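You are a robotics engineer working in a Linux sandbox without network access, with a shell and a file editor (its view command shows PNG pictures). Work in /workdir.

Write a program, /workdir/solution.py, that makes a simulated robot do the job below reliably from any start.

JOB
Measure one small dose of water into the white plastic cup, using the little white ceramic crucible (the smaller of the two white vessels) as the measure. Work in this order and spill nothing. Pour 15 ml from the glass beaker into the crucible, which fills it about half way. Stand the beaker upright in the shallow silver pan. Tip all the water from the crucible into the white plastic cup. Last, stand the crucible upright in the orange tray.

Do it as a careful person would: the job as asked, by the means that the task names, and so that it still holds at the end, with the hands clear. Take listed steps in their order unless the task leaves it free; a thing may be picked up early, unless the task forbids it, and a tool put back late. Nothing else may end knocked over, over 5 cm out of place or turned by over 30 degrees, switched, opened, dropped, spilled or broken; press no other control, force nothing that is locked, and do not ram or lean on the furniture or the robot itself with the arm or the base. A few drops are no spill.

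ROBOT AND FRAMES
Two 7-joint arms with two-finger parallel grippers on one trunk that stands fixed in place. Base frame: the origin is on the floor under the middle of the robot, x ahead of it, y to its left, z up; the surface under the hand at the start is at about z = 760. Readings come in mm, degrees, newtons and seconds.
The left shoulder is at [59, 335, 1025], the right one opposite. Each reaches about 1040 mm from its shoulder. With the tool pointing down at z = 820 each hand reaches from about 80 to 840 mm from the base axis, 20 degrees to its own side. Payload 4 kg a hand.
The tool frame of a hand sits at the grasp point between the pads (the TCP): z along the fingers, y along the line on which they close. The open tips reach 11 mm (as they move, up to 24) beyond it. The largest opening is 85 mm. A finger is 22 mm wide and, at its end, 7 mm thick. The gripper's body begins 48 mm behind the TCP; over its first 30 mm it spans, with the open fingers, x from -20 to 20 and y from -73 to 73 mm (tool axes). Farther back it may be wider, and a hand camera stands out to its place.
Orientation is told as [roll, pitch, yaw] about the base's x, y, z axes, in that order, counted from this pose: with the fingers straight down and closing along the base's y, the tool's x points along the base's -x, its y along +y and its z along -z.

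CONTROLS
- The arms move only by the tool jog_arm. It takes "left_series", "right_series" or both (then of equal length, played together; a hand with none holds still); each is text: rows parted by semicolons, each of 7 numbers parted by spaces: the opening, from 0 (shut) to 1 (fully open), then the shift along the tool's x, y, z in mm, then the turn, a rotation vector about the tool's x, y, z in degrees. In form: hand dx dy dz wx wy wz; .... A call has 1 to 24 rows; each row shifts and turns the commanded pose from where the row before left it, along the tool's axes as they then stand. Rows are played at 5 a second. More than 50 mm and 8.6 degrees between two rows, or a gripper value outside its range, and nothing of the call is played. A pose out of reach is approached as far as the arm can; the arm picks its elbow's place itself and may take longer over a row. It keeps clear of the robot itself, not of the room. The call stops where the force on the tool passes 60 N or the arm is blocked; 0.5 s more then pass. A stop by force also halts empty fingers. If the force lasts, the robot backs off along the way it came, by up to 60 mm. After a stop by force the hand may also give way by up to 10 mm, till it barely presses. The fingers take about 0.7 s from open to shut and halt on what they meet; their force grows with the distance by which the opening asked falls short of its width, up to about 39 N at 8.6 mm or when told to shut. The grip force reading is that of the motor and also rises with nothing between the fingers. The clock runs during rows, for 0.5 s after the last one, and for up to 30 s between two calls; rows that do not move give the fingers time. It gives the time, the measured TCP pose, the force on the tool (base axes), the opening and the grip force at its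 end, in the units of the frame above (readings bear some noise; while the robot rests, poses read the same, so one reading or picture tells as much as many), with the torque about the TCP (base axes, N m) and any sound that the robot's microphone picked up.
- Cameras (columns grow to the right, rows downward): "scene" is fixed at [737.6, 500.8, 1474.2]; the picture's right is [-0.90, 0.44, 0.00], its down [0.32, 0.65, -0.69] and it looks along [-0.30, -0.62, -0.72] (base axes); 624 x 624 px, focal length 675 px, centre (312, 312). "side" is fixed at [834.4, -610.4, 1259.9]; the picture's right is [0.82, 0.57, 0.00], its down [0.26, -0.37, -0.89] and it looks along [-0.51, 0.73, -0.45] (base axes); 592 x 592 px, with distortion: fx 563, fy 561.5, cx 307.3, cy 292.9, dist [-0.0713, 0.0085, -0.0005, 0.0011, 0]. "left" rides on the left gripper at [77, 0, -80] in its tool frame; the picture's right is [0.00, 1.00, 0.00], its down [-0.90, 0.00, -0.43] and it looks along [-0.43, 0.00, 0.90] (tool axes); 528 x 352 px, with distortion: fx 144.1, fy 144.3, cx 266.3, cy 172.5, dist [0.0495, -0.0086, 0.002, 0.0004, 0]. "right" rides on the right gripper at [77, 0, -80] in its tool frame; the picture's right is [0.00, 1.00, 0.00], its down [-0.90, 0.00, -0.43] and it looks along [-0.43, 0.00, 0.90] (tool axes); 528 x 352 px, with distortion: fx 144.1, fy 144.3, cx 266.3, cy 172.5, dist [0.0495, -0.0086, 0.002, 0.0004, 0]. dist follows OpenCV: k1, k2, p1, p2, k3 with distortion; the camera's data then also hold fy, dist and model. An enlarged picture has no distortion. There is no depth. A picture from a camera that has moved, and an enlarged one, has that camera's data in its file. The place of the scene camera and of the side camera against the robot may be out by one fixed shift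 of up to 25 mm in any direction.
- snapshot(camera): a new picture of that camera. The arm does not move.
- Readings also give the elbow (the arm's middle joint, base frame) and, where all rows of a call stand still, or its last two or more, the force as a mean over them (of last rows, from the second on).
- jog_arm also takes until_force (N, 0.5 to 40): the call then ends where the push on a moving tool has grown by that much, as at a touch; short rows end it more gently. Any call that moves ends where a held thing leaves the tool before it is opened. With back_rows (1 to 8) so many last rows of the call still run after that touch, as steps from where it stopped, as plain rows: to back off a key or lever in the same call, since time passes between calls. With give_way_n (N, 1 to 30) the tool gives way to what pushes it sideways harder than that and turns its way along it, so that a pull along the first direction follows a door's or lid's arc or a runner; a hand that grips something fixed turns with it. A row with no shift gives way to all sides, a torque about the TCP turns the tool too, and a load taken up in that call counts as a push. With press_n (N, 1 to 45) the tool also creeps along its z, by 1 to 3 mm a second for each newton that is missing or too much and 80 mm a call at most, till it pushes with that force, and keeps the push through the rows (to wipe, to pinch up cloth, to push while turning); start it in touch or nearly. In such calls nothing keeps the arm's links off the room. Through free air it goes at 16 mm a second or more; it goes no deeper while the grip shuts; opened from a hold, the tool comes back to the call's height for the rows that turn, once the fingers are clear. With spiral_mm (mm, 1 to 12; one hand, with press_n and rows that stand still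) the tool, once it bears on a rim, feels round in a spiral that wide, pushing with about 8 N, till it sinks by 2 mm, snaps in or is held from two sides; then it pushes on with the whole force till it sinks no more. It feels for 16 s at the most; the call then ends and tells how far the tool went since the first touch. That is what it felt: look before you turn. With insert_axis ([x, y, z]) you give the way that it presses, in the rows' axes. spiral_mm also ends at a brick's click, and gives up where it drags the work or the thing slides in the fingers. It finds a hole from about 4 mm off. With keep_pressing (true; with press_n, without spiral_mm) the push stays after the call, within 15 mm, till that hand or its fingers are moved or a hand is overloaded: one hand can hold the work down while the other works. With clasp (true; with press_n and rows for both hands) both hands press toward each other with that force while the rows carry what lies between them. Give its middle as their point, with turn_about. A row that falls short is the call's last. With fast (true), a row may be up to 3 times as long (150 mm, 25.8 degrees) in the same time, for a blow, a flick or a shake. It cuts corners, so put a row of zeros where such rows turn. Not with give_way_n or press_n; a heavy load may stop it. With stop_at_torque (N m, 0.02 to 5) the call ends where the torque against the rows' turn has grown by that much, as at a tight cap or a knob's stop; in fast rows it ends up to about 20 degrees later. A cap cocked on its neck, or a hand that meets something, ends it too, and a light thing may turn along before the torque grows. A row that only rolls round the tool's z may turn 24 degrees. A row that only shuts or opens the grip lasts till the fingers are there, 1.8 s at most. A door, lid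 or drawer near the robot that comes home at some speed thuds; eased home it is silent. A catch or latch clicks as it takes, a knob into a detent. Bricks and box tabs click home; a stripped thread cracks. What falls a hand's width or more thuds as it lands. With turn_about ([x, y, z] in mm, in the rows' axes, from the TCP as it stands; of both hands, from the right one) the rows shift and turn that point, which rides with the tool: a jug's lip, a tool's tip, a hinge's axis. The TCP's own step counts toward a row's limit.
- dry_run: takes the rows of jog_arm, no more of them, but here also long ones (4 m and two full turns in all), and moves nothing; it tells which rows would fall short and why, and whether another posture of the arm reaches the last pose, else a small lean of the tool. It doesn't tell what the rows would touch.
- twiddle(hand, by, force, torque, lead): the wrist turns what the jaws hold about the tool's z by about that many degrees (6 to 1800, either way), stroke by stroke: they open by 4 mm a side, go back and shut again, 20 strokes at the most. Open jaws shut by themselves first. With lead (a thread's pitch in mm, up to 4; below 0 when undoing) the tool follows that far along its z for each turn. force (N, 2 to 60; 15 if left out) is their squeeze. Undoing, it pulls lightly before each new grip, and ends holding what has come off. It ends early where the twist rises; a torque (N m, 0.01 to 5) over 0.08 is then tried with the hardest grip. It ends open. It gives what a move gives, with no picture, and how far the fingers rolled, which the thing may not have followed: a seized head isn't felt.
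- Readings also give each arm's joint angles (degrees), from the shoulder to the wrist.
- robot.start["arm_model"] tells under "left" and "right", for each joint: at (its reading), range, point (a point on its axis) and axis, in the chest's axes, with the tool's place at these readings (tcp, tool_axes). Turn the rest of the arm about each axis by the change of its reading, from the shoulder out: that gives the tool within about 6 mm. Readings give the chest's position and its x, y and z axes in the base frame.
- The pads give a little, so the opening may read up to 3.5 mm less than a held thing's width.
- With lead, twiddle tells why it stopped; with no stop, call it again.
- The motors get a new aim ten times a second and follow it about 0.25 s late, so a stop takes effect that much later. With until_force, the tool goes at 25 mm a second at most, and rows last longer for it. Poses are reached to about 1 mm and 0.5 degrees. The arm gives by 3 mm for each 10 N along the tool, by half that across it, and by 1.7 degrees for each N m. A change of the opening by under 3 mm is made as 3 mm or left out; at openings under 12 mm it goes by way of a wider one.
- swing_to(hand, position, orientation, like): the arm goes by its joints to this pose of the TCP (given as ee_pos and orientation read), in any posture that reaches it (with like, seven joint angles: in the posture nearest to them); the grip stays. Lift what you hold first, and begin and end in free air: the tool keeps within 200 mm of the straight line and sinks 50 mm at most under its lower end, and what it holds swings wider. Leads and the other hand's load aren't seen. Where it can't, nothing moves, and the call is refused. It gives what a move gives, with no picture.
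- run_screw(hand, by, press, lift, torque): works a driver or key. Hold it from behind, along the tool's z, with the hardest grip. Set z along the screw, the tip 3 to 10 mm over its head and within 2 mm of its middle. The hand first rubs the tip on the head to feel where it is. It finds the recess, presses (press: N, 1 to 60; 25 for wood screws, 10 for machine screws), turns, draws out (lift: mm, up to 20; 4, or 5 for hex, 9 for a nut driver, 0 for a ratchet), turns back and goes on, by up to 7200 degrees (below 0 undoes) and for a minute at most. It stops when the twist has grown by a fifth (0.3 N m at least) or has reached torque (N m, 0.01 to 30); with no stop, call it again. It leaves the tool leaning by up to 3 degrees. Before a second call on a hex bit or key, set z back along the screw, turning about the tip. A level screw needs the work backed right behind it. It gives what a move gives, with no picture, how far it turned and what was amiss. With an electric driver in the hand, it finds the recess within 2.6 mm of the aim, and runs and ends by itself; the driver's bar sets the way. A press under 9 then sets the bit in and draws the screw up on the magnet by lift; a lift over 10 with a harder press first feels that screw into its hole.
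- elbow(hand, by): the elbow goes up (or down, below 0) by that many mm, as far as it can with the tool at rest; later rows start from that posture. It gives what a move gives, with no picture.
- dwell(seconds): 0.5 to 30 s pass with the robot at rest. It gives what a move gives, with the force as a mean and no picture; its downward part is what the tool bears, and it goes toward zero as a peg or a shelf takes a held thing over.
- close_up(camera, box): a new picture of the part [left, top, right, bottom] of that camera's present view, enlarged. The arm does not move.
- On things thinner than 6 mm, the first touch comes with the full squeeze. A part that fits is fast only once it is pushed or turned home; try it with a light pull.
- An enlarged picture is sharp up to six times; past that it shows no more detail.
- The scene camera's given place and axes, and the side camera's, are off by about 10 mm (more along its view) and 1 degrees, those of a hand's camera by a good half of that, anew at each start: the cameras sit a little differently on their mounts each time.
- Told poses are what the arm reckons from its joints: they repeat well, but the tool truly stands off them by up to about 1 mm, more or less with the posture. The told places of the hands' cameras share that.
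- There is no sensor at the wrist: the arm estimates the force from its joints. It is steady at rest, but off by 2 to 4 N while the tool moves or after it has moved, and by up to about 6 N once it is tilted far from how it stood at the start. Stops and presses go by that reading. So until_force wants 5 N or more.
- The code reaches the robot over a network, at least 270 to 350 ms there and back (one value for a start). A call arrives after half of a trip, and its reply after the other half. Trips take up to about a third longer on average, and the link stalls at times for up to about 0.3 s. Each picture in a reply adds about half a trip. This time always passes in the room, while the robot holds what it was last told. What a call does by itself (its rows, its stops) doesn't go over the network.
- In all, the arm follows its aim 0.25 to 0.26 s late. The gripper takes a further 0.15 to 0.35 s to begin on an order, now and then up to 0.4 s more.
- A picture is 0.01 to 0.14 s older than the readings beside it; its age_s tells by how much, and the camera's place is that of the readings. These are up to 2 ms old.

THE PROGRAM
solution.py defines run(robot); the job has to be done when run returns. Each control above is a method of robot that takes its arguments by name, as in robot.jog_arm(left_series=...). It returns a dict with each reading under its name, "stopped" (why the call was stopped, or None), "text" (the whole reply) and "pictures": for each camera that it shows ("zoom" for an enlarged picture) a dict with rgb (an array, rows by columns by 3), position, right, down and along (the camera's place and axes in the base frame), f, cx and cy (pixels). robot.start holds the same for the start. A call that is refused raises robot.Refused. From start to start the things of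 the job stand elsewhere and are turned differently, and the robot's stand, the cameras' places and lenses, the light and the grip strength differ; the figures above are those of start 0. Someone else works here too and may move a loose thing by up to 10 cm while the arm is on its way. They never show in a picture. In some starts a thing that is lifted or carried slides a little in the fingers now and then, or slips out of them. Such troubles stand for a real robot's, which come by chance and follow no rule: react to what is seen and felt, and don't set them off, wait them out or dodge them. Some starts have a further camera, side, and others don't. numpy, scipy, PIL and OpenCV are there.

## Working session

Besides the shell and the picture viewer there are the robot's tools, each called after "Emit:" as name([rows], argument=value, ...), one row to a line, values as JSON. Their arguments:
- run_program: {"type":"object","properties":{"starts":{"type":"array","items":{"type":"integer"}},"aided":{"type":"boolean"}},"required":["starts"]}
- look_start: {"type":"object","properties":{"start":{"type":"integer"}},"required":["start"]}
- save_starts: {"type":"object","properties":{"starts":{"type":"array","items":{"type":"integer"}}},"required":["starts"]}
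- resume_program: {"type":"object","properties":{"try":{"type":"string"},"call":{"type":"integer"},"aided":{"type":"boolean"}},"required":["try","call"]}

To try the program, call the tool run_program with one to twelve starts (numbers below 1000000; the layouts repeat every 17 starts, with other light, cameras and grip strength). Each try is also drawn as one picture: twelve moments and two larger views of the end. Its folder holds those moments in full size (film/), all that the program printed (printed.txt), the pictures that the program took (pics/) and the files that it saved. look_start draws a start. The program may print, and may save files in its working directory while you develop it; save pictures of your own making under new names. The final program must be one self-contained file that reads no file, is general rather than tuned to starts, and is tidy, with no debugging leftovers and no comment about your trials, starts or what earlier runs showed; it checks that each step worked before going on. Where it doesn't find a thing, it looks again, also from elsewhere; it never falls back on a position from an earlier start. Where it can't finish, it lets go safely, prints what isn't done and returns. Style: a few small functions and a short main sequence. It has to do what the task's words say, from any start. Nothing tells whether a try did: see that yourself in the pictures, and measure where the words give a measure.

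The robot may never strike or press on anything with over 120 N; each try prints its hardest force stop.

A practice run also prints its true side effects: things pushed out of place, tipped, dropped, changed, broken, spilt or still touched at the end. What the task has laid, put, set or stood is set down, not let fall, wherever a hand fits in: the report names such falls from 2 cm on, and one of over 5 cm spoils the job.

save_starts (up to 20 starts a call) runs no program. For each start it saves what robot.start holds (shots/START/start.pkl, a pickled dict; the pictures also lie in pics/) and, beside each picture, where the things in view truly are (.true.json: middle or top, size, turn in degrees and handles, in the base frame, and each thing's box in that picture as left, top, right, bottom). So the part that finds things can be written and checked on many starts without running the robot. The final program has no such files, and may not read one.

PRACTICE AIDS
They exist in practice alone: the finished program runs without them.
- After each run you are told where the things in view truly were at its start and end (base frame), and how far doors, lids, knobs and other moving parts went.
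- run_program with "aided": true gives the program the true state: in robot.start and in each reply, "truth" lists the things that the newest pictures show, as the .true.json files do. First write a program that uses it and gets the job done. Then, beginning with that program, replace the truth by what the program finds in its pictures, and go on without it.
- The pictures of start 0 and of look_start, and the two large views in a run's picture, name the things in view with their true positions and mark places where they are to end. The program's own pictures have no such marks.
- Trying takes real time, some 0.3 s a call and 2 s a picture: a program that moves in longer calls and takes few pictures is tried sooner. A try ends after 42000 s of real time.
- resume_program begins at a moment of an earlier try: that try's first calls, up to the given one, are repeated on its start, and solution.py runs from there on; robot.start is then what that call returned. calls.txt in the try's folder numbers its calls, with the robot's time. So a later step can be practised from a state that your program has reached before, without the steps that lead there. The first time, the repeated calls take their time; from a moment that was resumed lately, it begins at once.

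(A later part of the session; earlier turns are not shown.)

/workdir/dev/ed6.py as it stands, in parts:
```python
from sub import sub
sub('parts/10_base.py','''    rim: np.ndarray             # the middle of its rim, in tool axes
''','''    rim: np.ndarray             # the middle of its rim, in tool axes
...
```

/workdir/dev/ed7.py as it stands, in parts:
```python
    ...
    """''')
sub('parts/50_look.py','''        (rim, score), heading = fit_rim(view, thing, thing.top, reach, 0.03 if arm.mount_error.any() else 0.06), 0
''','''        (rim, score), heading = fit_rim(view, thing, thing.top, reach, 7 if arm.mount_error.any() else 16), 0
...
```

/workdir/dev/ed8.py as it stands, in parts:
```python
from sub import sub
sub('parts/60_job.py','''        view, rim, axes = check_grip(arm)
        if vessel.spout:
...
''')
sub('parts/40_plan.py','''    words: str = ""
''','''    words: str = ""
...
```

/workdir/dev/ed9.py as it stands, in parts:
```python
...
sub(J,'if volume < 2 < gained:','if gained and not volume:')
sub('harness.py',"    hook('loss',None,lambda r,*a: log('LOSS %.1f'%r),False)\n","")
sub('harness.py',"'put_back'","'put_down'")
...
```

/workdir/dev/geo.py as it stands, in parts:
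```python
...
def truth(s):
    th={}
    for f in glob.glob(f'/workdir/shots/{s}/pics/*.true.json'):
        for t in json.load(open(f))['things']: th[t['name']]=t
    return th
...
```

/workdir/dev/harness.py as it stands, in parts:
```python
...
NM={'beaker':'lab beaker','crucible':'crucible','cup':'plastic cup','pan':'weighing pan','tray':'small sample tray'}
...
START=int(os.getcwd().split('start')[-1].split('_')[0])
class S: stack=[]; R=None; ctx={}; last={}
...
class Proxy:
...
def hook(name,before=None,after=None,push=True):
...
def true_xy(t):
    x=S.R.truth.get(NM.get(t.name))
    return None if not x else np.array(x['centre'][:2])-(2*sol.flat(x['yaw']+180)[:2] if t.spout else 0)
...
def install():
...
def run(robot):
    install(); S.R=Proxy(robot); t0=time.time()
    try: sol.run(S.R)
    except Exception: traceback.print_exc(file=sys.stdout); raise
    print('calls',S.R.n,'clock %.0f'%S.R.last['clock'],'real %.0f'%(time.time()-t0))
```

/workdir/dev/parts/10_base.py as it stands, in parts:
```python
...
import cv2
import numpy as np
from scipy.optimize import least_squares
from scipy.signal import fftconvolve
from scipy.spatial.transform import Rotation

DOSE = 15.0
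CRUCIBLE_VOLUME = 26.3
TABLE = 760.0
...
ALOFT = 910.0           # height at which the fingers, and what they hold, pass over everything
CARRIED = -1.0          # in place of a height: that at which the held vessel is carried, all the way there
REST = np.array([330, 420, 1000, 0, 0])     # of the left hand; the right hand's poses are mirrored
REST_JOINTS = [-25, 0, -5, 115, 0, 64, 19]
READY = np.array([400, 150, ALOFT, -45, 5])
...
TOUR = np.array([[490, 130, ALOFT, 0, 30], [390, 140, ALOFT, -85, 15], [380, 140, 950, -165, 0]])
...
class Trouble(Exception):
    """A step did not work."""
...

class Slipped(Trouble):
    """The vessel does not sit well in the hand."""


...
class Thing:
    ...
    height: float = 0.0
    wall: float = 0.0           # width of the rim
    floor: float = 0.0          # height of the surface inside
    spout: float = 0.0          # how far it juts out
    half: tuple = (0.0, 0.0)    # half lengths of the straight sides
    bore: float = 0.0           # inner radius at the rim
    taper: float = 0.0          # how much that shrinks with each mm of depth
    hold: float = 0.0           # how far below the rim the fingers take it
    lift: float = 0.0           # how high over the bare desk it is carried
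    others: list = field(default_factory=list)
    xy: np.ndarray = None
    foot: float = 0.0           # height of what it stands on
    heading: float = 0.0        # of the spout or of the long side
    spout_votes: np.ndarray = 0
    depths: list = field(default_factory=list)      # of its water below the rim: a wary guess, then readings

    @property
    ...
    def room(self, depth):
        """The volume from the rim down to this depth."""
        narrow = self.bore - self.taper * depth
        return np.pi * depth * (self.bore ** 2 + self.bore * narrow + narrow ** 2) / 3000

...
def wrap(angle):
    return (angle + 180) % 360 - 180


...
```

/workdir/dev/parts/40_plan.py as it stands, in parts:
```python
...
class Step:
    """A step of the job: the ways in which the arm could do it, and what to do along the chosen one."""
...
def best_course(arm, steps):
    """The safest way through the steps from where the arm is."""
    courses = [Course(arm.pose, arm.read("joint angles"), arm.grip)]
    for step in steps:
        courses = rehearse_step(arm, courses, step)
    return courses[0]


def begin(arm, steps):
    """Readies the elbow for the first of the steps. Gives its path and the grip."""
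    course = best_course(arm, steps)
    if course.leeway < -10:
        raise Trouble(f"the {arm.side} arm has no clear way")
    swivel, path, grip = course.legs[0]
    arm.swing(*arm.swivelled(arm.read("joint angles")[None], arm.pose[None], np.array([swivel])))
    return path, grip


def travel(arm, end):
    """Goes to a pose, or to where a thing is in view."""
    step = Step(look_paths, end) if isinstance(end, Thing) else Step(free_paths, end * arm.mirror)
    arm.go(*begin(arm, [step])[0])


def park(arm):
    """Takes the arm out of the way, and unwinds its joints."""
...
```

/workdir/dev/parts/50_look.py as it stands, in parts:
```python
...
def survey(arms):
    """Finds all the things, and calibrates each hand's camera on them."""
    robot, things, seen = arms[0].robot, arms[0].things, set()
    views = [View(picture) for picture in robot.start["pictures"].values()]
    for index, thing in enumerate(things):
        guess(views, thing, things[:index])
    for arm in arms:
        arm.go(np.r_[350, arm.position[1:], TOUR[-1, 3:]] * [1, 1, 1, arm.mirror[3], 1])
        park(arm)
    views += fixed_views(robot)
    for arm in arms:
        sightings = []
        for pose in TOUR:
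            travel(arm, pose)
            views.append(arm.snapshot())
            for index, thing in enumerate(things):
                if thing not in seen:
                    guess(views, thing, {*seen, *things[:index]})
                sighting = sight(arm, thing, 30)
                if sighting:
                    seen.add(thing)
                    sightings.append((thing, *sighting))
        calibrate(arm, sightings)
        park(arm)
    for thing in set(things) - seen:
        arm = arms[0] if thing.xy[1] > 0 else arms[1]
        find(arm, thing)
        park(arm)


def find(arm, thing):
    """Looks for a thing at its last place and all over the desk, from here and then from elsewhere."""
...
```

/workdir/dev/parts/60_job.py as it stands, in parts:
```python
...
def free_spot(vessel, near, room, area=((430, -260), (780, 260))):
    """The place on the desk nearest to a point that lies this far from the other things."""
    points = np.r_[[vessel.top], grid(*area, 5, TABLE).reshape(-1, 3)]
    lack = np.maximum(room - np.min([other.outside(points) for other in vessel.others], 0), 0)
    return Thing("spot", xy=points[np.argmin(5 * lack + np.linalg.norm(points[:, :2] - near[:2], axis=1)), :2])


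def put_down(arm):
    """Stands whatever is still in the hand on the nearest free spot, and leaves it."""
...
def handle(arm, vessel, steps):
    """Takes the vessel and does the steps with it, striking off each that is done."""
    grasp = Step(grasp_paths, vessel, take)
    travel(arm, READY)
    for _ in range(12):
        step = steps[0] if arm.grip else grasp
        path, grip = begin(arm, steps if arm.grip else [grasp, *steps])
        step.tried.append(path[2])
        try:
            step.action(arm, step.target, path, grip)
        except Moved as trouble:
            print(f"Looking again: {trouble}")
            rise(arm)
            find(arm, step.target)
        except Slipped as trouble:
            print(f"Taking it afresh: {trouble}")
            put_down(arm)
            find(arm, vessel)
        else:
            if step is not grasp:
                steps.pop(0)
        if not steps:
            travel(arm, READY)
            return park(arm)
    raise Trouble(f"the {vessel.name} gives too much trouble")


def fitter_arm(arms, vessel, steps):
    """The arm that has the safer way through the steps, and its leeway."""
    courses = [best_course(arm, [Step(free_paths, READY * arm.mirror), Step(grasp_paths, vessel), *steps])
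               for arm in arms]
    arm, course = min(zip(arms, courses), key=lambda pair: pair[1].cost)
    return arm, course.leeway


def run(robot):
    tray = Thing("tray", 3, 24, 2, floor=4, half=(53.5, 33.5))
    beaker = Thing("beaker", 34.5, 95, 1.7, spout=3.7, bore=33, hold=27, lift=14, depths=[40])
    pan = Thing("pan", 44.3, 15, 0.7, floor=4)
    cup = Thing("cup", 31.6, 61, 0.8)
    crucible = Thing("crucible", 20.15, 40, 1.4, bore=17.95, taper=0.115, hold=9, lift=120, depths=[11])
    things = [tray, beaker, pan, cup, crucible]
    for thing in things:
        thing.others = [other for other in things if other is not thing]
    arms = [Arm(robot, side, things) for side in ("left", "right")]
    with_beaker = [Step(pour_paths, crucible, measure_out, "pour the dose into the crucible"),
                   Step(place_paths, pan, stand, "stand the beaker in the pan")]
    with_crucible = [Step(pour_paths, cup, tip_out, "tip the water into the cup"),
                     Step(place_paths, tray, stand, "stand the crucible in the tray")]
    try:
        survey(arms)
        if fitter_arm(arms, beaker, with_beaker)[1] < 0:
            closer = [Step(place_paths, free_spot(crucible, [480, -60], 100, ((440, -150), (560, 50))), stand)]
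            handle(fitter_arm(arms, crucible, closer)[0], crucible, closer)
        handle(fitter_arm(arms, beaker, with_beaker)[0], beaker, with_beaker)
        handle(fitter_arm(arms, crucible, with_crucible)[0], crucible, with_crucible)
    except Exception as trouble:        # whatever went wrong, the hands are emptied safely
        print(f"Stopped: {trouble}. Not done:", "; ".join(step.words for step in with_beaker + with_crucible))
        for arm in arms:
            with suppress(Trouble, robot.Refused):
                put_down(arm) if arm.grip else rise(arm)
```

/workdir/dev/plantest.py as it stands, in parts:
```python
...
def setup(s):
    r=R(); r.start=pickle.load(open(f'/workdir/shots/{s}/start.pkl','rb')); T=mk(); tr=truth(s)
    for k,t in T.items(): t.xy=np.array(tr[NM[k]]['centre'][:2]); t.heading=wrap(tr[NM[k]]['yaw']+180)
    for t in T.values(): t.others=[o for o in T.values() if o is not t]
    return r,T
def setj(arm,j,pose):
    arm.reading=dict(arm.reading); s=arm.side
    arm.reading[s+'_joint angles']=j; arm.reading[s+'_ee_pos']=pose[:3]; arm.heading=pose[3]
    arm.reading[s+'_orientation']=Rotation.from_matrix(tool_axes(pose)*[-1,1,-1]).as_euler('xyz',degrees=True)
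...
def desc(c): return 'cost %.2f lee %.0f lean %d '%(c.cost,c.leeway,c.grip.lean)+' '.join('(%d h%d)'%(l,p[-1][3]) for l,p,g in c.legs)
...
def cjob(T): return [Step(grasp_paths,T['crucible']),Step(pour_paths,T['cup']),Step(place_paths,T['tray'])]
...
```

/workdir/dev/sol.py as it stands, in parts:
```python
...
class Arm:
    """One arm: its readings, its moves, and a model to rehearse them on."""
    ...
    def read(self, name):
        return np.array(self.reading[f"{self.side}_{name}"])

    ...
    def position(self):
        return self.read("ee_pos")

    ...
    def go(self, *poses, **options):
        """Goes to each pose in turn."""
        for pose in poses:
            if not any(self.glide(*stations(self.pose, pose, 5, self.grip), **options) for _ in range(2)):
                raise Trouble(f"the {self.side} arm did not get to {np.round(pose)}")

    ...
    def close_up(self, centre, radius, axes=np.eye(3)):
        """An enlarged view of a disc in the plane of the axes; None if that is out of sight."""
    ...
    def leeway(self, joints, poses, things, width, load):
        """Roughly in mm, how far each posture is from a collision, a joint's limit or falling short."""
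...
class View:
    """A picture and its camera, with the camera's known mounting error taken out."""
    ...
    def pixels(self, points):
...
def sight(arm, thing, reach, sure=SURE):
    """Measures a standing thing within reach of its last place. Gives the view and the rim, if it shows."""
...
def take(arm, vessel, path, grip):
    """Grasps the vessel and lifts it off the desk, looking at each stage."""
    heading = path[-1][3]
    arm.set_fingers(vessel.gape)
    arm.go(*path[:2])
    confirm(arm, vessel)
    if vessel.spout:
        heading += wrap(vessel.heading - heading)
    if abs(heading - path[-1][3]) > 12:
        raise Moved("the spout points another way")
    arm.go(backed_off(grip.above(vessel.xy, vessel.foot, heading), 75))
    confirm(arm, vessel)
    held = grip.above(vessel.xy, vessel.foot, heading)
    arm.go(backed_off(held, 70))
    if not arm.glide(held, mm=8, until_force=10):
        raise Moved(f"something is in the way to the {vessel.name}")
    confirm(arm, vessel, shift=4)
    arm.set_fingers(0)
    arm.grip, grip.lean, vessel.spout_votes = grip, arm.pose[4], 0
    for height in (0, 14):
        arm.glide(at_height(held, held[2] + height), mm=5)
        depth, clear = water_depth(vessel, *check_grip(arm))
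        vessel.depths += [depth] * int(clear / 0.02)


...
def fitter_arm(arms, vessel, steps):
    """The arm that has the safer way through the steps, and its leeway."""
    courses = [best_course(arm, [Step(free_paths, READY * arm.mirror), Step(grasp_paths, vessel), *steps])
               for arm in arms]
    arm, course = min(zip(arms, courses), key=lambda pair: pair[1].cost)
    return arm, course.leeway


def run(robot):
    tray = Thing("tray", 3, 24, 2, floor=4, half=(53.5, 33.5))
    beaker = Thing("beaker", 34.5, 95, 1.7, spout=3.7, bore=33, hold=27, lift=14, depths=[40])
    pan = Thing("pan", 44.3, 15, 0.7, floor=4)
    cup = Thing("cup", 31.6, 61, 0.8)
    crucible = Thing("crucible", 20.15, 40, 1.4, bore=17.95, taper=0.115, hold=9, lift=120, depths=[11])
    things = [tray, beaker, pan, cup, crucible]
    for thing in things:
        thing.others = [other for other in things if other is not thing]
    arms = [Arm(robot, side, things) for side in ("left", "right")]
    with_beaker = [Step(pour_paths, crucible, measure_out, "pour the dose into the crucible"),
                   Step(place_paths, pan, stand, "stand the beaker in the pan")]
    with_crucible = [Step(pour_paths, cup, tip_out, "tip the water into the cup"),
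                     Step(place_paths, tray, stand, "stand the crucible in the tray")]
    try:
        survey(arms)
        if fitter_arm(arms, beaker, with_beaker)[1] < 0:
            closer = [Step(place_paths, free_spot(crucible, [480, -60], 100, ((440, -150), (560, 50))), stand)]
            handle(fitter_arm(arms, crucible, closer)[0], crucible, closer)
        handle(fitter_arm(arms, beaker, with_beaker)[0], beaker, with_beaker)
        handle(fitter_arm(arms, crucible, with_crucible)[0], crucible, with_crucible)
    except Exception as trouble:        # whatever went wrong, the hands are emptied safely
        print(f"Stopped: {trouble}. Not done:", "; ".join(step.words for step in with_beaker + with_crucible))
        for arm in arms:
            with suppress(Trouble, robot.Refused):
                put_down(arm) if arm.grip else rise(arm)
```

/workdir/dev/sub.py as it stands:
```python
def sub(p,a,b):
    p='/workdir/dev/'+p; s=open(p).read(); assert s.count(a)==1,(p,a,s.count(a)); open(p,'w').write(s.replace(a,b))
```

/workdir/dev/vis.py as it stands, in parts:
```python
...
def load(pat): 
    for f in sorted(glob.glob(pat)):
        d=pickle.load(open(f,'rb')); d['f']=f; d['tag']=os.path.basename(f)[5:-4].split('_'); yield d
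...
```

```bash
cd /workdir/dev; python3 - <<'E'
from sub import sub
sub('parts/10_base.py','''class Slipped(Trouble):''','''class NoWay(Trouble):
    """The arm cannot do the steps safely."""


class Slipped(Trouble):''')
sub('parts/40_plan.py','raise Trouble(f"the {arm.side} arm has no clear way")','raise NoWay(f"the {arm.side} arm has no clear way")')
sub('parts/50_look.py','''    for thing in set(things) - seen:
        arm = arms[0] if thing.xy[1] > 0 else arms[1]
        find(arm, thing)
        park(arm)
''','''    for thing in things:
        if thing.spout or thing not in seen:
            arm = arms[0] if thing.xy[1] > 0 else arms[1]
            travel(arm, thing)
            find(arm, thing)
            park(arm)
''')
sub('parts/50_look.py','"""Finds all the things, and calibrates each hand\'s camera on them."""','"""Finds all the things, calibrates each hand\'s camera on them, and has a good look at the spout."""')
sub('parts/60_job.py','''    grasp = Step(grasp_paths, vessel, take)
    travel(arm, READY)
    for _ in range(12):
        step = steps[0] if arm.grip else grasp
        path, grip = begin(arm, steps if arm.grip else [grasp, *steps])
        step.tried.append(path[2])
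        try:
            step.action(arm, step.target, path, grip)
''','''    grasp = Step(grasp_paths, vessel, take)
    travel(arm, READY)
    for _ in range(12):
        step = steps[0] if arm.grip else grasp
        try:
            path, grip = begin(arm, steps if arm.grip else [grasp, *steps])
            step.tried.append(path[2])
            step.action(arm, step.target, path, grip)
        except NoWay as trouble:
            print(f"Thinking again: {trouble}")
            break
''')
sub('parts/60_job.py','''        if not steps:
            travel(arm, READY)
            return park(arm)
    raise Trouble(f"the {vessel.name} gives too much trouble")
''','''        if not steps:
            break
    if arm.grip:
        put_down(arm)
        find(arm, vessel)
    travel(arm, READY)
    park(arm)
''')
sub('parts/60_job.py','"""Takes the vessel and does the steps with it, striking off each that is done."""','"""Takes the vessel and does what steps it can with it, striking off each. Ends parked, with an empty hand."""')
sub('parts/60_job.py','''def run(robot):
''','''def work(arms, vessel, steps):
    """Has the steps done, if need be by both arms in turn, or with the crucible brought nearer first."""
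    for _ in range(3):
        target = steps[0].target
        if target.name == "crucible" and fitter_arm(arms, vessel, steps)[1] < 0:
            nearer = [Step(place_paths, free_spot(target, [480, -60], 100, ((440, -150), (560, 50))), stand)]
            handle(fitter_arm(arms, target, nearer)[0], target, nearer)
        handle(fitter_arm(arms, vessel, steps)[0], vessel, steps)
        if not steps:
            return
    raise Trouble(f"the {vessel.name} gives too much trouble")


def run(robot):
''')
sub('parts/60_job.py','''        if fitter_arm(arms, beaker, with_beaker)[1] < 0:
            closer = [Step(place_paths, free_spot(crucible, [480, -60], 100, ((440, -150), (560, 50))), stand)]
            handle(fitter_arm(arms, crucible, closer)[0], crucible, closer)
        handle(fitter_arm(arms, beaker, with_beaker)[0], beaker, with_beaker)
        handle(fitter_arm(arms, crucible, with_crucible)[0], crucible, with_crucible)
''','''        work(arms, beaker, with_beaker)
        work(arms, crucible, with_crucible)
''')
E
sh build.sh
cat > plan3.py <<'E'
from plantest import *
from multiprocessing import Pool
def one(s):
    r,T=setup(s); L,Rt=(Arm(r,k,list(T.values())) for k in('left','right'))
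    for a in(L,Rt): setj(a,np.array(REST_JOINTS,float),REST*a.mirror*1.)
    T['beaker'].xy=T['pan'].xy; T['beaker'].foot=4; out=[]
    if s in (2,8,16): T['crucible'].xy=free_spot(T['crucible'], [480, -60], 100, ((440, -150), (560, 50))).xy
    for lift in (120,10):
        T['crucible'].lift=lift
        k=[best_course(a,[Step(free_paths,READY*a.mirror)]+cjob(T)) for a in (L,Rt)]; b=min(k,key=lambda c:c.cost); out+=['LR'[b is k[1]],desc(b),'|']
    return s,out
if __name__=='__main__':
    with Pool(2) as p:
        for s,o in p.imap(one,range(17)): print(s,*o,flush=True)
E
time OMP_NUM_THREADS=1 python3 plan3.py
```

```text
0 L cost 1.79 lee 13 lean 45 (0 h-45) (0 h-95) (0 h-110) (20 h40) | L cost 1.75 lee 8 lean 45 (0 h-45) (0 h-95) (0 h-95) (0 h40) |
1 L cost 1.47 lee 13 lean 45 (0 h-45) (0 h65) (0 h80) (20 h-40) | L cost 1.63 lee 10 lean 35 (0 h-45) (0 h65) (0 h-100) (0 h-55) |
2 L cost 1.44 lee 13 lean 45 (0 h-45) (-20 h5) (0 h80) (0 h80) | L cost 1.50 lee 9 lean 35 (0 h-45) (0 h5) (-20 h35) (0 h80) |
3 L cost 1.41 lee 13 lean 45 (0 h-45) (-40 h5) (0 h65) (0 h35) | L cost 1.79 lee 7 lean 45 (0 h-45) (-40 h5) (0 h65) (0 h5) |
4 L cost 1.44 lee 14 lean 35 (0 h-45) (0 h-115) (0 h-85) (0 h-115) | L cost 1.46 lee 13 lean 35 (0 h-45) (0 h-115) (0 h-85) (0 h-115) |
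5 L cost 1.54 lee 11 lean 45 (0 h-45) (-20 h5) (-20 h65) (0 h50) | L cost 1.76 lee 11 lean 35 (0 h-45) (0 h-55) (0 h-130) (0 h50) |
6 L cost 1.98 lee 12 lean 35 (0 h-45) (0 h-75) (0 h-105) (-20 h15) | L cost 1.84 lee 7 lean 35 (0 h-45) (0 h-135) (20 h-90) (0 h-120) |
7 L cost 1.92 lee 9 lean 35 (0 h-45) (0 h-115) (20 h-70) (0 h-55) | L cost 2.03 lee 6 lean 35 (0 h-45) (0 h-115) (0 h-100) (0 h-70) |
8 R cost 1.65 lee 8 lean 45 (0 h45) (0 h95) (0 h170) (0 h110) | R cost 1.56 lee 8 lean 45 (0 h45) (0 h95) (0 h170) (0 h110) |
9 L cost 2.35 lee 4 lean 35 (0 h-45) (0 h-75) (0 h-105) (0 h45) | L cost 17.25 lee -28 lean 35 (0 h-45) (0 h-75) (0 h-105) (0 h30) |
10 L cost 1.46 lee 14 lean 45 (0 h-45) (0 h-95) (0 h-110) (0 h-65) | L cost 1.83 lee 6 lean 35 (0 h-45) (0 h-75) (0 h-150) (0 h-75) |
11 L cost 1.99 lee 4 lean 35 (0 h-45) (0 h25) (0 h-110) (0 h-65) | L cost 9.89 lee -13 lean 45 (0 h-45) (0 h45) (-20 h165) (-20 h-15) |
12 L cost 1.42 lee 13 lean 45 (0 h-45) (-20 h5) (0 h50) (0 h-10) | L cost 1.40 lee 14 lean 35 (0 h-45) (0 h5) (-20 h35) (0 h-10) |
13 L cost 1.50 lee 9 lean 35 (0 h-45) (0 h25) (-20 h40) (0 h-5) | L cost 1.48 lee 9 lean 35 (0 h-45) (0 h25) (-20 h40) (0 h-5) |
14 L cost 1.63 lee 13 lean 35 (0 h-45) (0 h-95) (-20 h25) (-20 h-5) | L cost 1.85 lee 8 lean 35 (0 h-45) (0 h-95) (20 h100) (0 h10) |
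15 L cost 2.16 lee 5 lean 35 (0 h-45) (0 h-75) (0 h-105) (0 h-105) | L cost 7.55 lee -9 lean 35 (0 h-45) (0 h-75) (20 h-90) (0 h-105) |
16 L cost 1.47 lee 14 lean 45 (0 h-45) (0 h-135) (0 h-120) (0 h-75) | L cost 1.47 lee 14 lean 35 (0 h-45) (0 h-75) (0 h-135) (0 h-75) |
real	3m44.971s
user	6m42.059s
sys	0m7.875s
```

```bash
cd /workdir/dev; python3 - <<'E'
from sub import sub
sub('parts/60_job.py','''    """The arm that has the safer way through the steps, and its leeway."""
    courses = [best_course(arm, [Step(free_paths, READY * arm.mirror), Step(grasp_paths, vessel), *steps])
               for arm in arms]
    arm, course = min(zip(arms, courses), key=lambda pair: pair[1].cost)
    return arm, course.leeway
''','''    """The arm that has the safer way through the steps, and its leeway. Carries low if there is room."""
    for vessel.lift in (LOW, ALOFT - TABLE - vessel.height + vessel.hold):
        courses = [best_course(arm, [Step(free_paths, READY * arm.mirror), Step(grasp_paths, vessel), *steps])
                   for arm in arms]
        arm, course = min(zip(arms, courses), key=lambda pair: pair[1].cost)
        if course.leeway > 0:
            break
    return arm, course.leeway
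''')
sub('parts/60_job.py','''        target = steps[0].target
        if target.name == "crucible" and fitter_arm(arms, vessel, steps)[1] < 0:
            nearer = [Step(place_paths, free_spot(target, [480, -60], 100, ((440, -150), (560, 50))), stand)]
            handle(fitter_arm(arms, target, nearer)[0], target, nearer)
        handle(fitter_arm(arms, vessel, steps)[0], vessel, steps)
''','''        (arm, leeway), target = fitter_arm(arms, vessel, steps), steps[0].target
        if leeway < 0 and target.name == "crucible":
            nearer = [Step(place_paths, free_spot(target, [480, -60], 100, ((440, -150), (560, 50))), stand)]
            handle(fitter_arm(arms, target, nearer)[0], target, nearer)
            arm = fitter_arm(arms, vessel, steps)[0]
        handle(arm, vessel, steps)
''')
sub('parts/60_job.py','hold=27, lift=14, ','hold=27, ')
sub('parts/60_job.py','hold=9, lift=120, ','hold=9, ')
sub('parts/60_job.py','for height in (0, 14):','for height in (0, LOW):')
sub('parts/10_base.py','    lift: float = 0.0           # how high','    lift: float = LOW           # how high')
sub('parts/10_base.py','CARRIED = -1.0 ','LOW = 14.0              # over the desk: a vessel that slips from here stays standing\nCARRIED = -1.0 ')
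s=open('harness.py').read()
s=s.replace('''def run(robot):
    install(); S.R=Proxy(robot); t0=time.time()
''','''def desk(tag,c):
    for name in('scene','side'):
        if name in S.R.r.start['pictures']:
            px=sol.View(S.R.r.start['pictures'][name]).pixels(np.r_[c,760]+150*sol.AROUND); n=S.R.r.start['pictures'][name]['rgb'].shape[0]
            box=np.clip([px.min(0),px.max(0)],0,n).astype(int).ravel().tolist()
            pickle.dump(dict(pic=S.R.r.close_up(camera=name,box=box)['pictures']['zoom'],c=c),open('desk_%s_%s.pkl'%(tag,name),'wb'))
class Done(BaseException): pass
def rig():
    import rigcfg,glob,re
    P=rigcfg.variant(START); print('VARIANT',P)
    def survey(arms):
        for t in arms[0].things:
            x=S.R.truth[NM[t.name]]; t.xy=true_xy(t); t.heading=sol.wrap(x['yaw']+180)+(P.get('twist',0) if t.spout else 0)
        ev=open(sorted(f for f in glob.glob('/workdir/runs/*_start%d/ev.txt'%START) if 'calib right' in open(f).read())[-1]).read()
        for arm in arms:
            arm.mount_error=np.array(re.search(r'calib %s \\d+ \\[(.*?)\\]'%arm.side,ev)[1].split(),float)
            arm.go(np.r_[350, arm.position[1:], sol.TOUR[-1, 3:]] * [1, 1, 1, arm.mirror[3], 1]); sol.park(arm)
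    sol.survey=survey; sight=sol.sight; take=sol.take
    def sight2(arm,t,*a):
        h=t.heading; r=sight(arm,t,*a); t.heading=h if t.spout else t.heading; return r
    def take2(arm,v,path,grip): take(arm,v,path,grip); grip.lean+=P.get('pivot',0)*bool(v.spout)
    sol.sight,sol.take=sight2,take2; rigcfg.patch(sol,P,log)
def run(robot):
    if os.path.exists('/workdir/dev/RIG'): rig()
    install(); S.R=Proxy(robot); t0=time.time()
    def b_handle(arm,v,steps):
        if v.spout and steps[0].target.name=='crucible': S.c=steps[0].target.xy; desk('before',S.c)
    def a_handle(r,arm,v,steps):
        if v.spout:
            desk('after',S.c)
            if os.path.exists('/workdir/dev/RIG'): raise Done
    hook('handle',b_handle,a_handle,False)
''').replace("    except Exception: traceback","    except Done: pass\n    except Exception: traceback")
open('harness.py','w').write(s)
open('rigcfg.py','w').write('''import numpy as np
STARTS=[102,107,110,114,27,116,120,122,124,126,129,131]
V=[{},{'twist':12},{'pivot':3.5},{'twist':12,'pivot':3.5}]
def variant(s): return V[STARTS.index(s)%len(V)]
def patch(sol,P,log): pass
''')
E
sh build.sh; touch RIG; cp stub_harness.py ../solution.py; python3 - <<'E'
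import pickle
for s in [102,107,110,114,27,116,120,122,124,126,129,131]:
    import glob
    st=pickle.load(open(sorted(glob.glob(f'/workdir/runs/*_start{s}/start.pkl'))[-1],'rb')); t=st['truth']
    if isinstance(t,dict): t=t['things']
    print(s,[x['name'] for x in t][:6])
E
grep -c "" sol.py
```

```text
102 ['lab beaker', 'crucible', 'weighing pan', 'plastic cup', 'small sample tray']
107 ['lab beaker', 'crucible', 'weighing pan', 'plastic cup', 'small sample tray']
110 ['lab beaker', 'crucible', 'weighing pan', 'plastic cup', 'small sample tray']
114 ['lab beaker', 'crucible', 'weighing pan', 'plastic cup', 'small sample tray', 'bench cloth']
27 ['lab beaker', 'crucible', 'weighing pan', 'plastic cup', 'small sample tray', 'bench cloth']
116 ['lab beaker', 'crucible', 'weighing pan', 'plastic cup', 'small sample tray', 'keyboard']
120 ['lab beaker', 'crucible', 'weighing pan', 'plastic cup', 'small sample tray']
122 ['lab beaker', 'crucible', 'weighing pan', 'plastic cup', 'small sample tray']
124 ['lab beaker', 'crucible', 'weighing pan', 'plastic cup', 'small sample tray', 'bench cloth']
126 ['lab beaker', 'crucible', 'weighing pan', 'plastic cup', 'small sample tray']
129 ['lab beaker', 'crucible', 'weighing pan', 'plastic cup', 'small sample tray']
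131 ['lab beaker', 'crucible', 'weighing pan', 'plastic cup', 'small sample tray']
1085
```

Emit:
run_program(starts=[102,107,110,114,27,116,120,122,124,126,129,131], aided=true)

```text
start 102: the program ran to its end; ended at 164 s after 72 calls; force stops 0; side effects: none; picture: runs/023_start102/film.png
truly, at the start (base frame, mm): lab beaker middle [431.0, -39.0, 807.0], turned 10.0 degrees; crucible middle [468.0, 62.0, 780.0], turned -9.0 degrees; weighing pan middle [442.0, -208.0, 768.0], turned -159.0 degrees; plastic cup middle [671.0, 214.0, 790.0], turned 135.0 degrees; small sample tray middle [690.0, 36.0, 772.0], turned -50.0 degrees
truly, at the end (base frame, mm): lab beaker middle [442.0, -210.0, 811.0], turned 85.0 degrees; crucible middle [468.0, 62.0, 780.0], turned -9.0 degrees; weighing pan middle [442.0, -208.0, 767.0], turned -159.0 degrees; plastic cup middle [671.0, 214.0, 790.0], turned 135.0 degrees; small sample tray middle [690.0, 36.0, 772.0], turned -50.0 degrees; bench cloth middle [363.0, 618.0, 901.0], its own corners [[250.0, 707.0, 901.0], [271.0, 511.0, 901.0], [469.0, 532.0, 901.0], [447.0, 728.0, 901.0]], 100% lying open; keyboard middle [510.0, -540.0, 773.0], turned -87.0 degrees; focus knob middle [410.0, 760.0, 948.0], turned to 0.0 degrees (shut 0.0, open 270.0); metallurgical microscope power switch middle [335.0, 800.0, 941.0], turned to -0.0 degrees (shut 0.0, open 24.0); flat monitor middle [760.0, -600.0, 920.0], turned -93.0 degrees
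truly, parts that move: focus knob turns from 0 (shut) to 270 (open) degrees: 0 at the start, 0 to 0 on the way, 0 at the end; metallurgical microscope power switch turns from 0 (shut) to 24 (open) degrees: -0 at the start, -0 to -0 on the way, -0 at the end
VARIANT {}
14.5 ml are in the crucible
calls 68 clock 163 real 1305

start 107: the program ran to its end; ended at 163 s after 78 calls; force stops 0; side effects: none; picture: runs/023_start107/film.png
truly, at the start (base frame, mm): lab beaker middle [526.0, -266.0, 807.0], turned -176.0 degrees; crucible middle [507.0, -17.0, 780.0], turned -70.0 degrees; weighing pan middle [778.0, -131.0, 768.0], turned 67.0 degrees; plastic cup middle [599.0, 56.0, 790.0], turned -52.0 degrees; small sample tray middle [790.0, 191.0, 772.0], turned -45.0 degrees
truly, at the end (base frame, mm): lab beaker middle [780.0, -129.0, 811.0], turned -131.0 degrees; crucible middle [507.0, -17.0, 780.0], turned -70.0 degrees; weighing pan middle [778.0, -131.0, 767.0], turned 67.0 degrees; plastic cup middle [599.0, 56.0, 790.0], turned -52.0 degrees; small sample tray middle [790.0, 191.0, 772.0], turned -45.0 degrees; bench cloth middle [413.0, 568.0, 901.0], its own corners [[300.0, 657.0, 901.0], [322.0, 461.0, 901.0], [519.0, 482.0, 901.0], [497.0, 678.0, 901.0]], 100% lying open; keyboard middle [560.0, -590.0, 773.0], turned -87.0 degrees
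VARIANT {'twist': 12}
15.5 ml are in the crucible
calls 74 clock 162 real 1568

start 110: the program ran to its end; ended at 161 s after 84 calls; force stops 0; side effects: none; picture: runs/023_start110/film.png
truly, at the start (base frame, mm): lab beaker middle [564.0, -225.0, 807.0], turned -126.0 degrees; crucible middle [393.0, -153.0, 780.0], turned 52.0 degrees; weighing pan middle [611.0, -65.0, 768.0], turned -57.0 degrees; plastic cup middle [431.0, 29.0, 790.0], turned -162.0 degrees; small sample tray middle [515.0, 296.0, 772.0], turned -133.0 degrees
truly, at the end (base frame, mm): lab beaker middle [611.0, -64.0, 811.0], turned -98.0 degrees; crucible middle [392.0, -152.0, 780.0], turned 51.0 degrees; weighing pan middle [611.0, -64.0, 767.0], turned -57.0 degrees; plastic cup middle [431.0, 29.0, 790.0], turned -162.0 degrees; small sample tray middle [515.0, 296.0, 772.0], turned -133.0 degrees; bench cloth middle [363.0, 618.0, 901.0], its own corners [[250.0, 707.0, 901.0], [271.0, 511.0, 901.0], [469.0, 532.0, 901.0], [447.0, 728.0, 901.0]], 100% lying open; keyboard middle [510.0, -540.0, 773.0], turned -87.0 degrees; flat monitor middle [760.0, -600.0, 920.0], turned -93.0 degrees
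VARIANT {'pivot': 3.5}
14.0 ml are in the crucible
calls 80 clock 160 real 1848

start 114: the program ran to its end; ended at 261 s after 138 calls; force stops 0; side effects: spilled 5 ml or g; something was spilt; picture: runs/023_start114/film.png
truly, at the start (base frame, mm): lab beaker middle [532.0, 71.0, 807.0], turned 77.0 degrees; crucible middle [495.0, -29.0, 780.0], turned 40.0 degrees; weighing pan middle [643.0, -196.0, 768.0], turned 110.0 degrees; plastic cup middle [432.0, 147.0, 790.0], turned -147.0 degrees; small sample tray middle [686.0, 129.0, 772.0], turned -100.0 degrees; bench cloth middle [363.0, 618.0, 901.0], its own corners [[250.0, 707.0, 901.0], [272.0, 511.0, 901.0], [469.0, 532.0, 901.0], [447.0, 728.0, 901.0]], 100% lying open
truly, at the end (base frame, mm): lab beaker middle [643.0, -202.0, 811.0], turned 73.0 degrees; crucible middle [490.0, -45.0, 780.0], turned -9.0 degrees; weighing pan middle [643.0, -198.0, 767.0], turned 110.0 degrees; plastic cup middle [432.0, 147.0, 790.0], turned -147.0 degrees; small sample tray middle [686.0, 129.0, 772.0], turned -100.0 degrees; bench cloth middle [363.0, 618.0, 901.0], its own corners [[250.0, 707.0, 901.0], [272.0, 511.0, 901.0], [469.0, 532.0, 901.0], [447.0, 728.0, 901.0]], 100% lying open; keyboard middle [510.0, -540.0, 773.0], turned -87.0 degrees; focus knob middle [410.0, 760.0, 948.0], turned to 0.0 degrees (shut 0.0, open 270.0); metallurgical microscope power switch middle [335.0, 800.0, 941.0], turned to -0.0 degrees (shut 0.0, open 24.0); flat monitor middle [760.0, -600.0, 920.0], turned -93.0 degrees
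truly, parts that move: focus knob turns from 0 (shut) to 270 (open) degrees: 0 at the start, 0 to 0 on the way, 0 at the end; metallurgical microscope power switch turns from 0 (shut) to 24 (open) degrees: -0 at the start, -0 to -0 on the way, -0 at the end
VARIANT {'twist': 12, 'pivot': 3.5}
14.9 ml are in the crucible
Taking it afresh: the beaker has left the hand
Taking it afresh: the beaker does not go into the pan
calls 134 clock 260 real 2254

start 27: the program ran to its end; ended at 153 s after 75 calls; force stops 0; side effects: none; picture: runs/023_start27/film.png
truly, at the start (base frame, mm): lab beaker middle [547.0, -175.0, 807.0], turned 74.0 degrees; crucible middle [425.0, -8.0, 780.0], turned -40.0 degrees; weighing pan middle [757.0, -28.0, 768.0], turned 95.0 degrees; plastic cup middle [518.0, 226.0, 790.0], turned 88.0 degrees; small sample tray middle [689.0, 139.0, 772.0], turned -154.0 degrees; bench cloth middle [363.0, 618.0, 901.0], its own corners [[250.0, 707.0, 901.0], [272.0, 511.0, 901.0], [469.0, 532.0, 901.0], [447.0, 728.0, 901.0]], 100% lying open
truly, at the end (base frame, mm): lab beaker middle [759.0, -29.0, 811.0], turned 164.0 degrees; crucible middle [425.0, -8.0, 780.0], turned -40.0 degrees; weighing pan middle [757.0, -28.0, 767.0], turned 95.0 degrees; plastic cup middle [518.0, 226.0, 790.0], turned 88.0 degrees; small sample tray middle [689.0, 139.0, 772.0], turned -154.0 degrees; bench cloth middle [363.0, 618.0, 901.0], its own corners [[250.0, 707.0, 901.0], [272.0, 511.0, 901.0], [469.0, 532.0, 901.0], [447.0, 728.0, 901.0]], 100% lying open; keyboard middle [510.0, -540.0, 773.0], turned -87.0 degrees; flat monitor middle [760.0, -600.0, 920.0], turned -93.0 degrees
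VARIANT {}
15.1 ml are in the crucible
calls 71 clock 152 real 1604

start 116: the program ran to its end; ended at 169 s after 80 calls; force stops 0; side effects: none; picture: runs/023_start116/film.png
truly, at the start (base frame, mm): lab beaker middle [392.0, -64.0, 807.0], turned 12.0 degrees; crucible middle [395.0, -175.0, 780.0], turned 130.0 degrees; weighing pan middle [595.0, 10.0, 768.0], turned 103.0 degrees; plastic cup middle [390.0, 45.0, 790.0], turned -22.0 degrees; small sample tray middle [580.0, 171.0, 772.0], turned 78.0 degrees; keyboard middle [510.0, -540.0, 773.0], turned -87.0 degrees; flat monitor middle [760.0, -600.0, 920.0], turned -93.0 degrees
truly, at the end (base frame, mm): lab beaker middle [595.0, 13.0, 811.0], turned -93.0 degrees; crucible middle [395.0, -175.0, 780.0], turned 130.0 degrees; weighing pan middle [595.0, 10.0, 767.0], turned 103.0 degrees; plastic cup middle [390.0, 45.0, 790.0], turned -22.0 degrees; small sample tray middle [580.0, 171.0, 772.0], turned 78.0 degrees; bench cloth middle [363.0, 618.0, 901.0], its own corners [[250.0, 707.0, 901.0], [272.0, 511.0, 901.0], [469.0, 532.0, 901.0], [447.0, 728.0, 901.0]], 100% lying open; keyboard middle [510.0, -540.0, 773.0], turned -87.0 degrees; focus knob middle [410.0, 760.0, 948.0], turned to 0.0 degrees (shut 0.0, open 270.0); metallurgical microscope power switch middle [335.0, 800.0, 941.0], turned to -0.0 degrees (shut 0.0, open 24.0); flat monitor middle [760.0, -600.0, 920.0], turned -93.0 degrees
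truly, parts that move: focus knob turns from 0 (shut) to 270 (open) degrees: 0 at the start, 0 to 0 on the way, 0 at the end; metallurgical microscope power switch turns from 0 (shut) to 24 (open) degrees: -0 at the start, -0 to -0 on the way, -0 at the end
VARIANT {'twist': 12}
14.7 ml are in the crucible
calls 76 clock 168 real 1707

start 120: the program ran to its end; ended at 213 s after 96 calls; force stops 0; side effects: none; picture: runs/023_start120/film.png
truly, at the start (base frame, mm): lab beaker middle [416.0, -220.0, 807.0], turned 20.0 degrees; crucible middle [551.0, 53.0, 780.0], turned 98.0 degrees; weighing pan middle [577.0, -135.0, 768.0], turned 111.0 degrees; plastic cup middle [501.0, 136.0, 790.0], turned -7.0 degrees; small sample tray middle [700.0, 166.0, 772.0], turned 37.0 degrees
truly, at the end (base frame, mm): lab beaker middle [571.0, -139.0, 811.0], turned 35.0 degrees; crucible middle [546.0, 54.0, 780.0], turned 98.0 degrees; weighing pan middle [574.0, -137.0, 767.0], turned 112.0 degrees; plastic cup middle [501.0, 136.0, 790.0], turned -7.0 degrees; small sample tray middle [700.0, 166.0, 772.0], turned 37.0 degrees; bench cloth middle [363.0, 618.0, 901.0], its own corners [[250.0, 707.0, 901.0], [271.0, 511.0, 901.0], [469.0, 532.0, 901.0], [447.0, 728.0, 901.0]], 100% lying open; keyboard middle [510.0, -540.0, 773.0], turned -87.0 degrees; focus knob middle [410.0, 760.0, 948.0], turned to 0.0 degrees (shut 0.0, open 270.0); metallurgical microscope power switch middle [335.0, 800.0, 941.0], turned to -0.0 degrees (shut 0.0, open 24.0); flat monitor middle [760.0, -600.0, 920.0], turned -93.0 degrees
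truly, parts that move: focus knob turns from 0 (shut) to 270 (open) degrees: 0 at the start, 0 to 0 on the way, 0 at the end; metallurgical microscope power switch turns from 0 (shut) to 24 (open) degrees: -0 at the start, -0 to -0 on the way, -0 at the end
VARIANT {'pivot': 3.5}
15.3 ml are in the crucible
calls 92 clock 211 real 2042

start 122: the program ran to its end; ended at 168 s after 84 calls; force stops 0; side effects: none; picture: runs/023_start122/film.png
truly, at the start (base frame, mm): lab beaker middle [551.0, -182.0, 807.0], turned 88.0 degrees; crucible middle [476.0, 27.0, 780.0], turned -104.0 degrees; weighing pan middle [771.0, -107.0, 768.0], turned -173.0 degrees; plastic cup middle [550.0, 12.0, 790.0], turned 9.0 degrees; small sample tray middle [697.0, 167.0, 772.0], turned 112.0 degrees
truly, at the end (base frame, mm): lab beaker middle [774.0, -108.0, 811.0], turned 146.0 degrees; crucible middle [476.0, 27.0, 780.0], turned -104.0 degrees; weighing pan middle [772.0, -107.0, 767.0], turned -173.0 degrees; plastic cup middle [550.0, 12.0, 790.0], turned 9.0 degrees; small sample tray middle [697.0, 167.0, 772.0], turned 112.0 degrees; bench cloth middle [413.0, 618.0, 901.0], its own corners [[300.0, 707.0, 901.0], [321.0, 511.0, 901.0], [519.0, 532.0, 901.0], [497.0, 728.0, 901.0]], 100% lying open; keyboard middle [560.0, -540.0, 773.0], turned -87.0 degrees; focus knob middle [460.0, 760.0, 948.0], turned to 0.0 degrees (shut 0.0, open 270.0); metallurgical microscope power switch middle [385.0, 800.0, 941.0], turned to -0.0 degrees (shut 0.0, open 24.0)
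truly, parts that move: focus knob turns from 0 (shut) to 270 (open) degrees: 0 at the start, 0 to 0 on the way, 0 at the end; metallurgical microscope power switch turns from 0 (shut) to 24 (open) degrees: -0 at the start, -0 to -0 on the way, -0 at the end
VARIANT {'twist': 12, 'pivot': 3.5}
14.0 ml are in the crucible
calls 80 clock 167 real 1845

start 124: the program ran to its end; ended at 170 s after 82 calls; force stops 0; side effects: none; picture: runs/023_start124/film.png
truly, at the start (base frame, mm): lab beaker middle [526.0, -266.0, 807.0], turned -176.0 degrees; crucible middle [507.0, -17.0, 780.0], turned -70.0 degrees; weighing pan middle [778.0, -131.0, 768.0], turned 67.0 degrees; plastic cup middle [599.0, 56.0, 790.0], turned -52.0 degrees; small sample tray middle [790.0, 191.0, 772.0], turned -45.0 degrees; bench cloth middle [413.0, 568.0, 901.0], its own corners [[300.0, 657.0, 901.0], [322.0, 461.0, 901.0], [519.0, 482.0, 901.0], [497.0, 678.0, 901.0]], 100% lying open
truly, at the end (base frame, mm): lab beaker middle [780.0, -129.0, 811.0], turned -131.0 degrees; crucible middle [507.0, -17.0, 780.0], turned -70.0 degrees; weighing pan middle [778.0, -131.0, 767.0], turned 67.0 degrees; plastic cup middle [599.0, 56.0, 790.0], turned -52.0 degrees; small sample tray middle [790.0, 191.0, 772.0], turned -45.0 degrees; bench cloth middle [413.0, 568.0, 901.0], its own corners [[300.0, 657.0, 901.0], [322.0, 461.0, 901.0], [519.0, 482.0, 901.0], [497.0, 678.0, 901.0]], 100% lying open; focus knob middle [460.0, 710.0, 948.0], turned to 0.0 degrees (shut 0.0, open 270.0); metallurgical microscope power switch middle [385.0, 750.0, 941.0], turned to -0.0 degrees (shut 0.0, open 24.0); keyboard middle [560.0, -590.0, 773.0], turned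 -87.0 degrees
truly, parts that move: focus knob turns from 0 (shut) to 270 (open) degrees: 0 at the start, 0 to 0 on the way, 0 at the end; metallurgical microscope power switch turns from 0 (shut) to 24 (open) degrees: -0 at the start, -0 to -0 on the way, -0 at the end
VARIANT {}
15.7 ml are in the crucible
calls 78 clock 169 real 1694

start 126: the program ran to its end; ended at 158 s after 76 calls; force stops 0; side effects: none; picture: runs/023_start126/film.png
truly, at the start (base frame, mm): lab beaker middle [436.0, -189.0, 807.0], turned 119.0 degrees; crucible middle [530.0, -98.0, 780.0], turned -114.0 degrees; weighing pan middle [568.0, -215.0, 768.0], turned 93.0 degrees; plastic cup middle [469.0, 277.0, 790.0], turned 21.0 degrees; small sample tray middle [672.0, 128.0, 772.0], turned -139.0 degrees
truly, at the end (base frame, mm): lab beaker middle [569.0, -217.0, 811.0], turned 118.0 degrees; crucible middle [530.0, -98.0, 780.0], turned -114.0 degrees; weighing pan middle [568.0, -215.0, 767.0], turned 93.0 degrees; plastic cup middle [469.0, 277.0, 790.0], turned 21.0 degrees; small sample tray middle [672.0, 128.0, 772.0], turned -139.0 degrees; bench cloth middle [363.0, 618.0, 901.0], its own corners [[250.0, 707.0, 901.0], [272.0, 511.0, 901.0], [469.0, 532.0, 901.0], [447.0, 728.0, 901.0]], 100% lying open; keyboard middle [510.0, -540.0, 773.0], turned -87.0 degrees; focus knob middle [410.0, 760.0, 948.0], turned to 0.0 degrees (shut 0.0, open 270.0); metallurgical microscope power switch middle [335.0, 800.0, 941.0], turned to -0.0 degrees (shut 0.0, open 24.0); flat monitor middle [760.0, -600.0, 920.0], turned -93.0 degrees
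truly, parts that move: focus knob turns from 0 (shut) to 270 (open) degrees: 0 at the start, 0 to 0 on the way, 0 at the end; metallurgical microscope power switch turns from 0 (shut) to 24 (open) degrees: -0 at the start, -0 to -0 on the way, -0 at the end
VARIANT {'twist': 12}
14.4 ml are in the crucible
calls 72 clock 156 real 1701

start 129: the program ran to its end; ended at 251 s after 129 calls; force stops 0; side effects: none; picture: runs/023_start129/film.png
truly, at the start (base frame, mm): lab beaker middle [548.0, -175.0, 807.0], turned 74.0 degrees; crucible middle [425.0, -8.0, 780.0], turned -40.0 degrees; weighing pan middle [757.0, -28.0, 768.0], turned 95.0 degrees; plastic cup middle [518.0, 226.0, 790.0], turned 88.0 degrees; small sample tray middle [689.0, 139.0, 772.0], turned -154.0 degrees
truly, at the end (base frame, mm): lab beaker middle [758.0, -29.0, 811.0], turned -123.0 degrees; crucible middle [424.0, -10.0, 780.0], turned -39.0 degrees; weighing pan middle [757.0, -29.0, 767.0], turned 95.0 degrees; plastic cup middle [518.0, 226.0, 790.0], turned 88.0 degrees; small sample tray middle [689.0, 139.0, 772.0], turned -154.0 degrees; bench cloth middle [363.0, 618.0, 901.0], its own corners [[250.0, 707.0, 901.0], [271.0, 511.0, 901.0], [469.0, 532.0, 901.0], [447.0, 728.0, 901.0]], 100% lying open; keyboard middle [510.0, -540.0, 773.0], turned -87.0 degrees; focus knob middle [410.0, 760.0, 948.0], turned to 0.0 degrees (shut 0.0, open 270.0); metallurgical microscope power switch middle [335.0, 800.0, 941.0], turned to -0.0 degrees (shut 0.0, open 24.0); flat monitor middle [760.0, -600.0, 920.0], turned -93.0 degrees
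truly, parts that move: focus knob turns from 0 (shut) to 270 (open) degrees: 0 at the start, 0 to 0 on the way, 0 at the end; metallurgical microscope power switch turns from 0 (shut) to 24 (open) degrees: -0 at the start, -0 to -0 on the way, -0 at the end
VARIANT {'pivot': 3.5}
14.7 ml are in the crucible
Taking it afresh: the beaker does not go into the pan
calls 125 clock 250 real 2229

start 131: the program ran to its end; ended at 250 s after 133 calls; force stops 0; side effects: spilled 4 ml or g; something was spilt; picture: runs/023_start131/film.png
truly, at the start (base frame, mm): lab beaker middle [532.0, 71.0, 807.0], turned 77.0 degrees; crucible middle [495.0, -29.0, 780.0], turned 40.0 degrees; weighing pan middle [643.0, -196.0, 768.0], turned 110.0 degrees; plastic cup middle [432.0, 147.0, 790.0], turned -147.0 degrees; small sample tray middle [686.0, 129.0, 772.0], turned -100.0 degrees
truly, at the end (base frame, mm): lab beaker middle [647.0, -201.0, 811.0], turned 149.0 degrees; crucible middle [495.0, -29.0, 780.0], turned 40.0 degrees; weighing pan middle [645.0, -198.0, 767.0], turned 110.0 degrees; plastic cup middle [432.0, 147.0, 790.0], turned -147.0 degrees; small sample tray middle [686.0, 129.0, 772.0], turned -100.0 degrees; bench cloth middle [363.0, 618.0, 901.0], its own corners [[250.0, 707.0, 901.0], [272.0, 511.0, 901.0], [469.0, 532.0, 901.0], [447.0, 728.0, 901.0]], 100% lying open; keyboard middle [510.0, -540.0, 773.0], turned -87.0 degrees; focus knob middle [410.0, 760.0, 948.0], turned to 0.0 degrees (shut 0.0, open 270.0); metallurgical microscope power switch middle [335.0, 800.0, 941.0], turned to -0.0 degrees (shut 0.0, open 24.0); flat monitor middle [760.0, -600.0, 920.0], turned -93.0 degrees
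truly, parts that move: focus knob turns from 0 (shut) to 270 (open) degrees: 0 at the start, 0 to 0 on the way, 0 at the end; metallurgical microscope power switch turns from 0 (shut) to 24 (open) degrees: -0 at the start, -0 to -0 on the way, -0 at the end
VARIANT {'twist': 12, 'pivot': 3.5}
13.8 ml are in the crucible
Taking it afresh: the beaker does not go into the pan
calls 129 clock 248 real 2297
```

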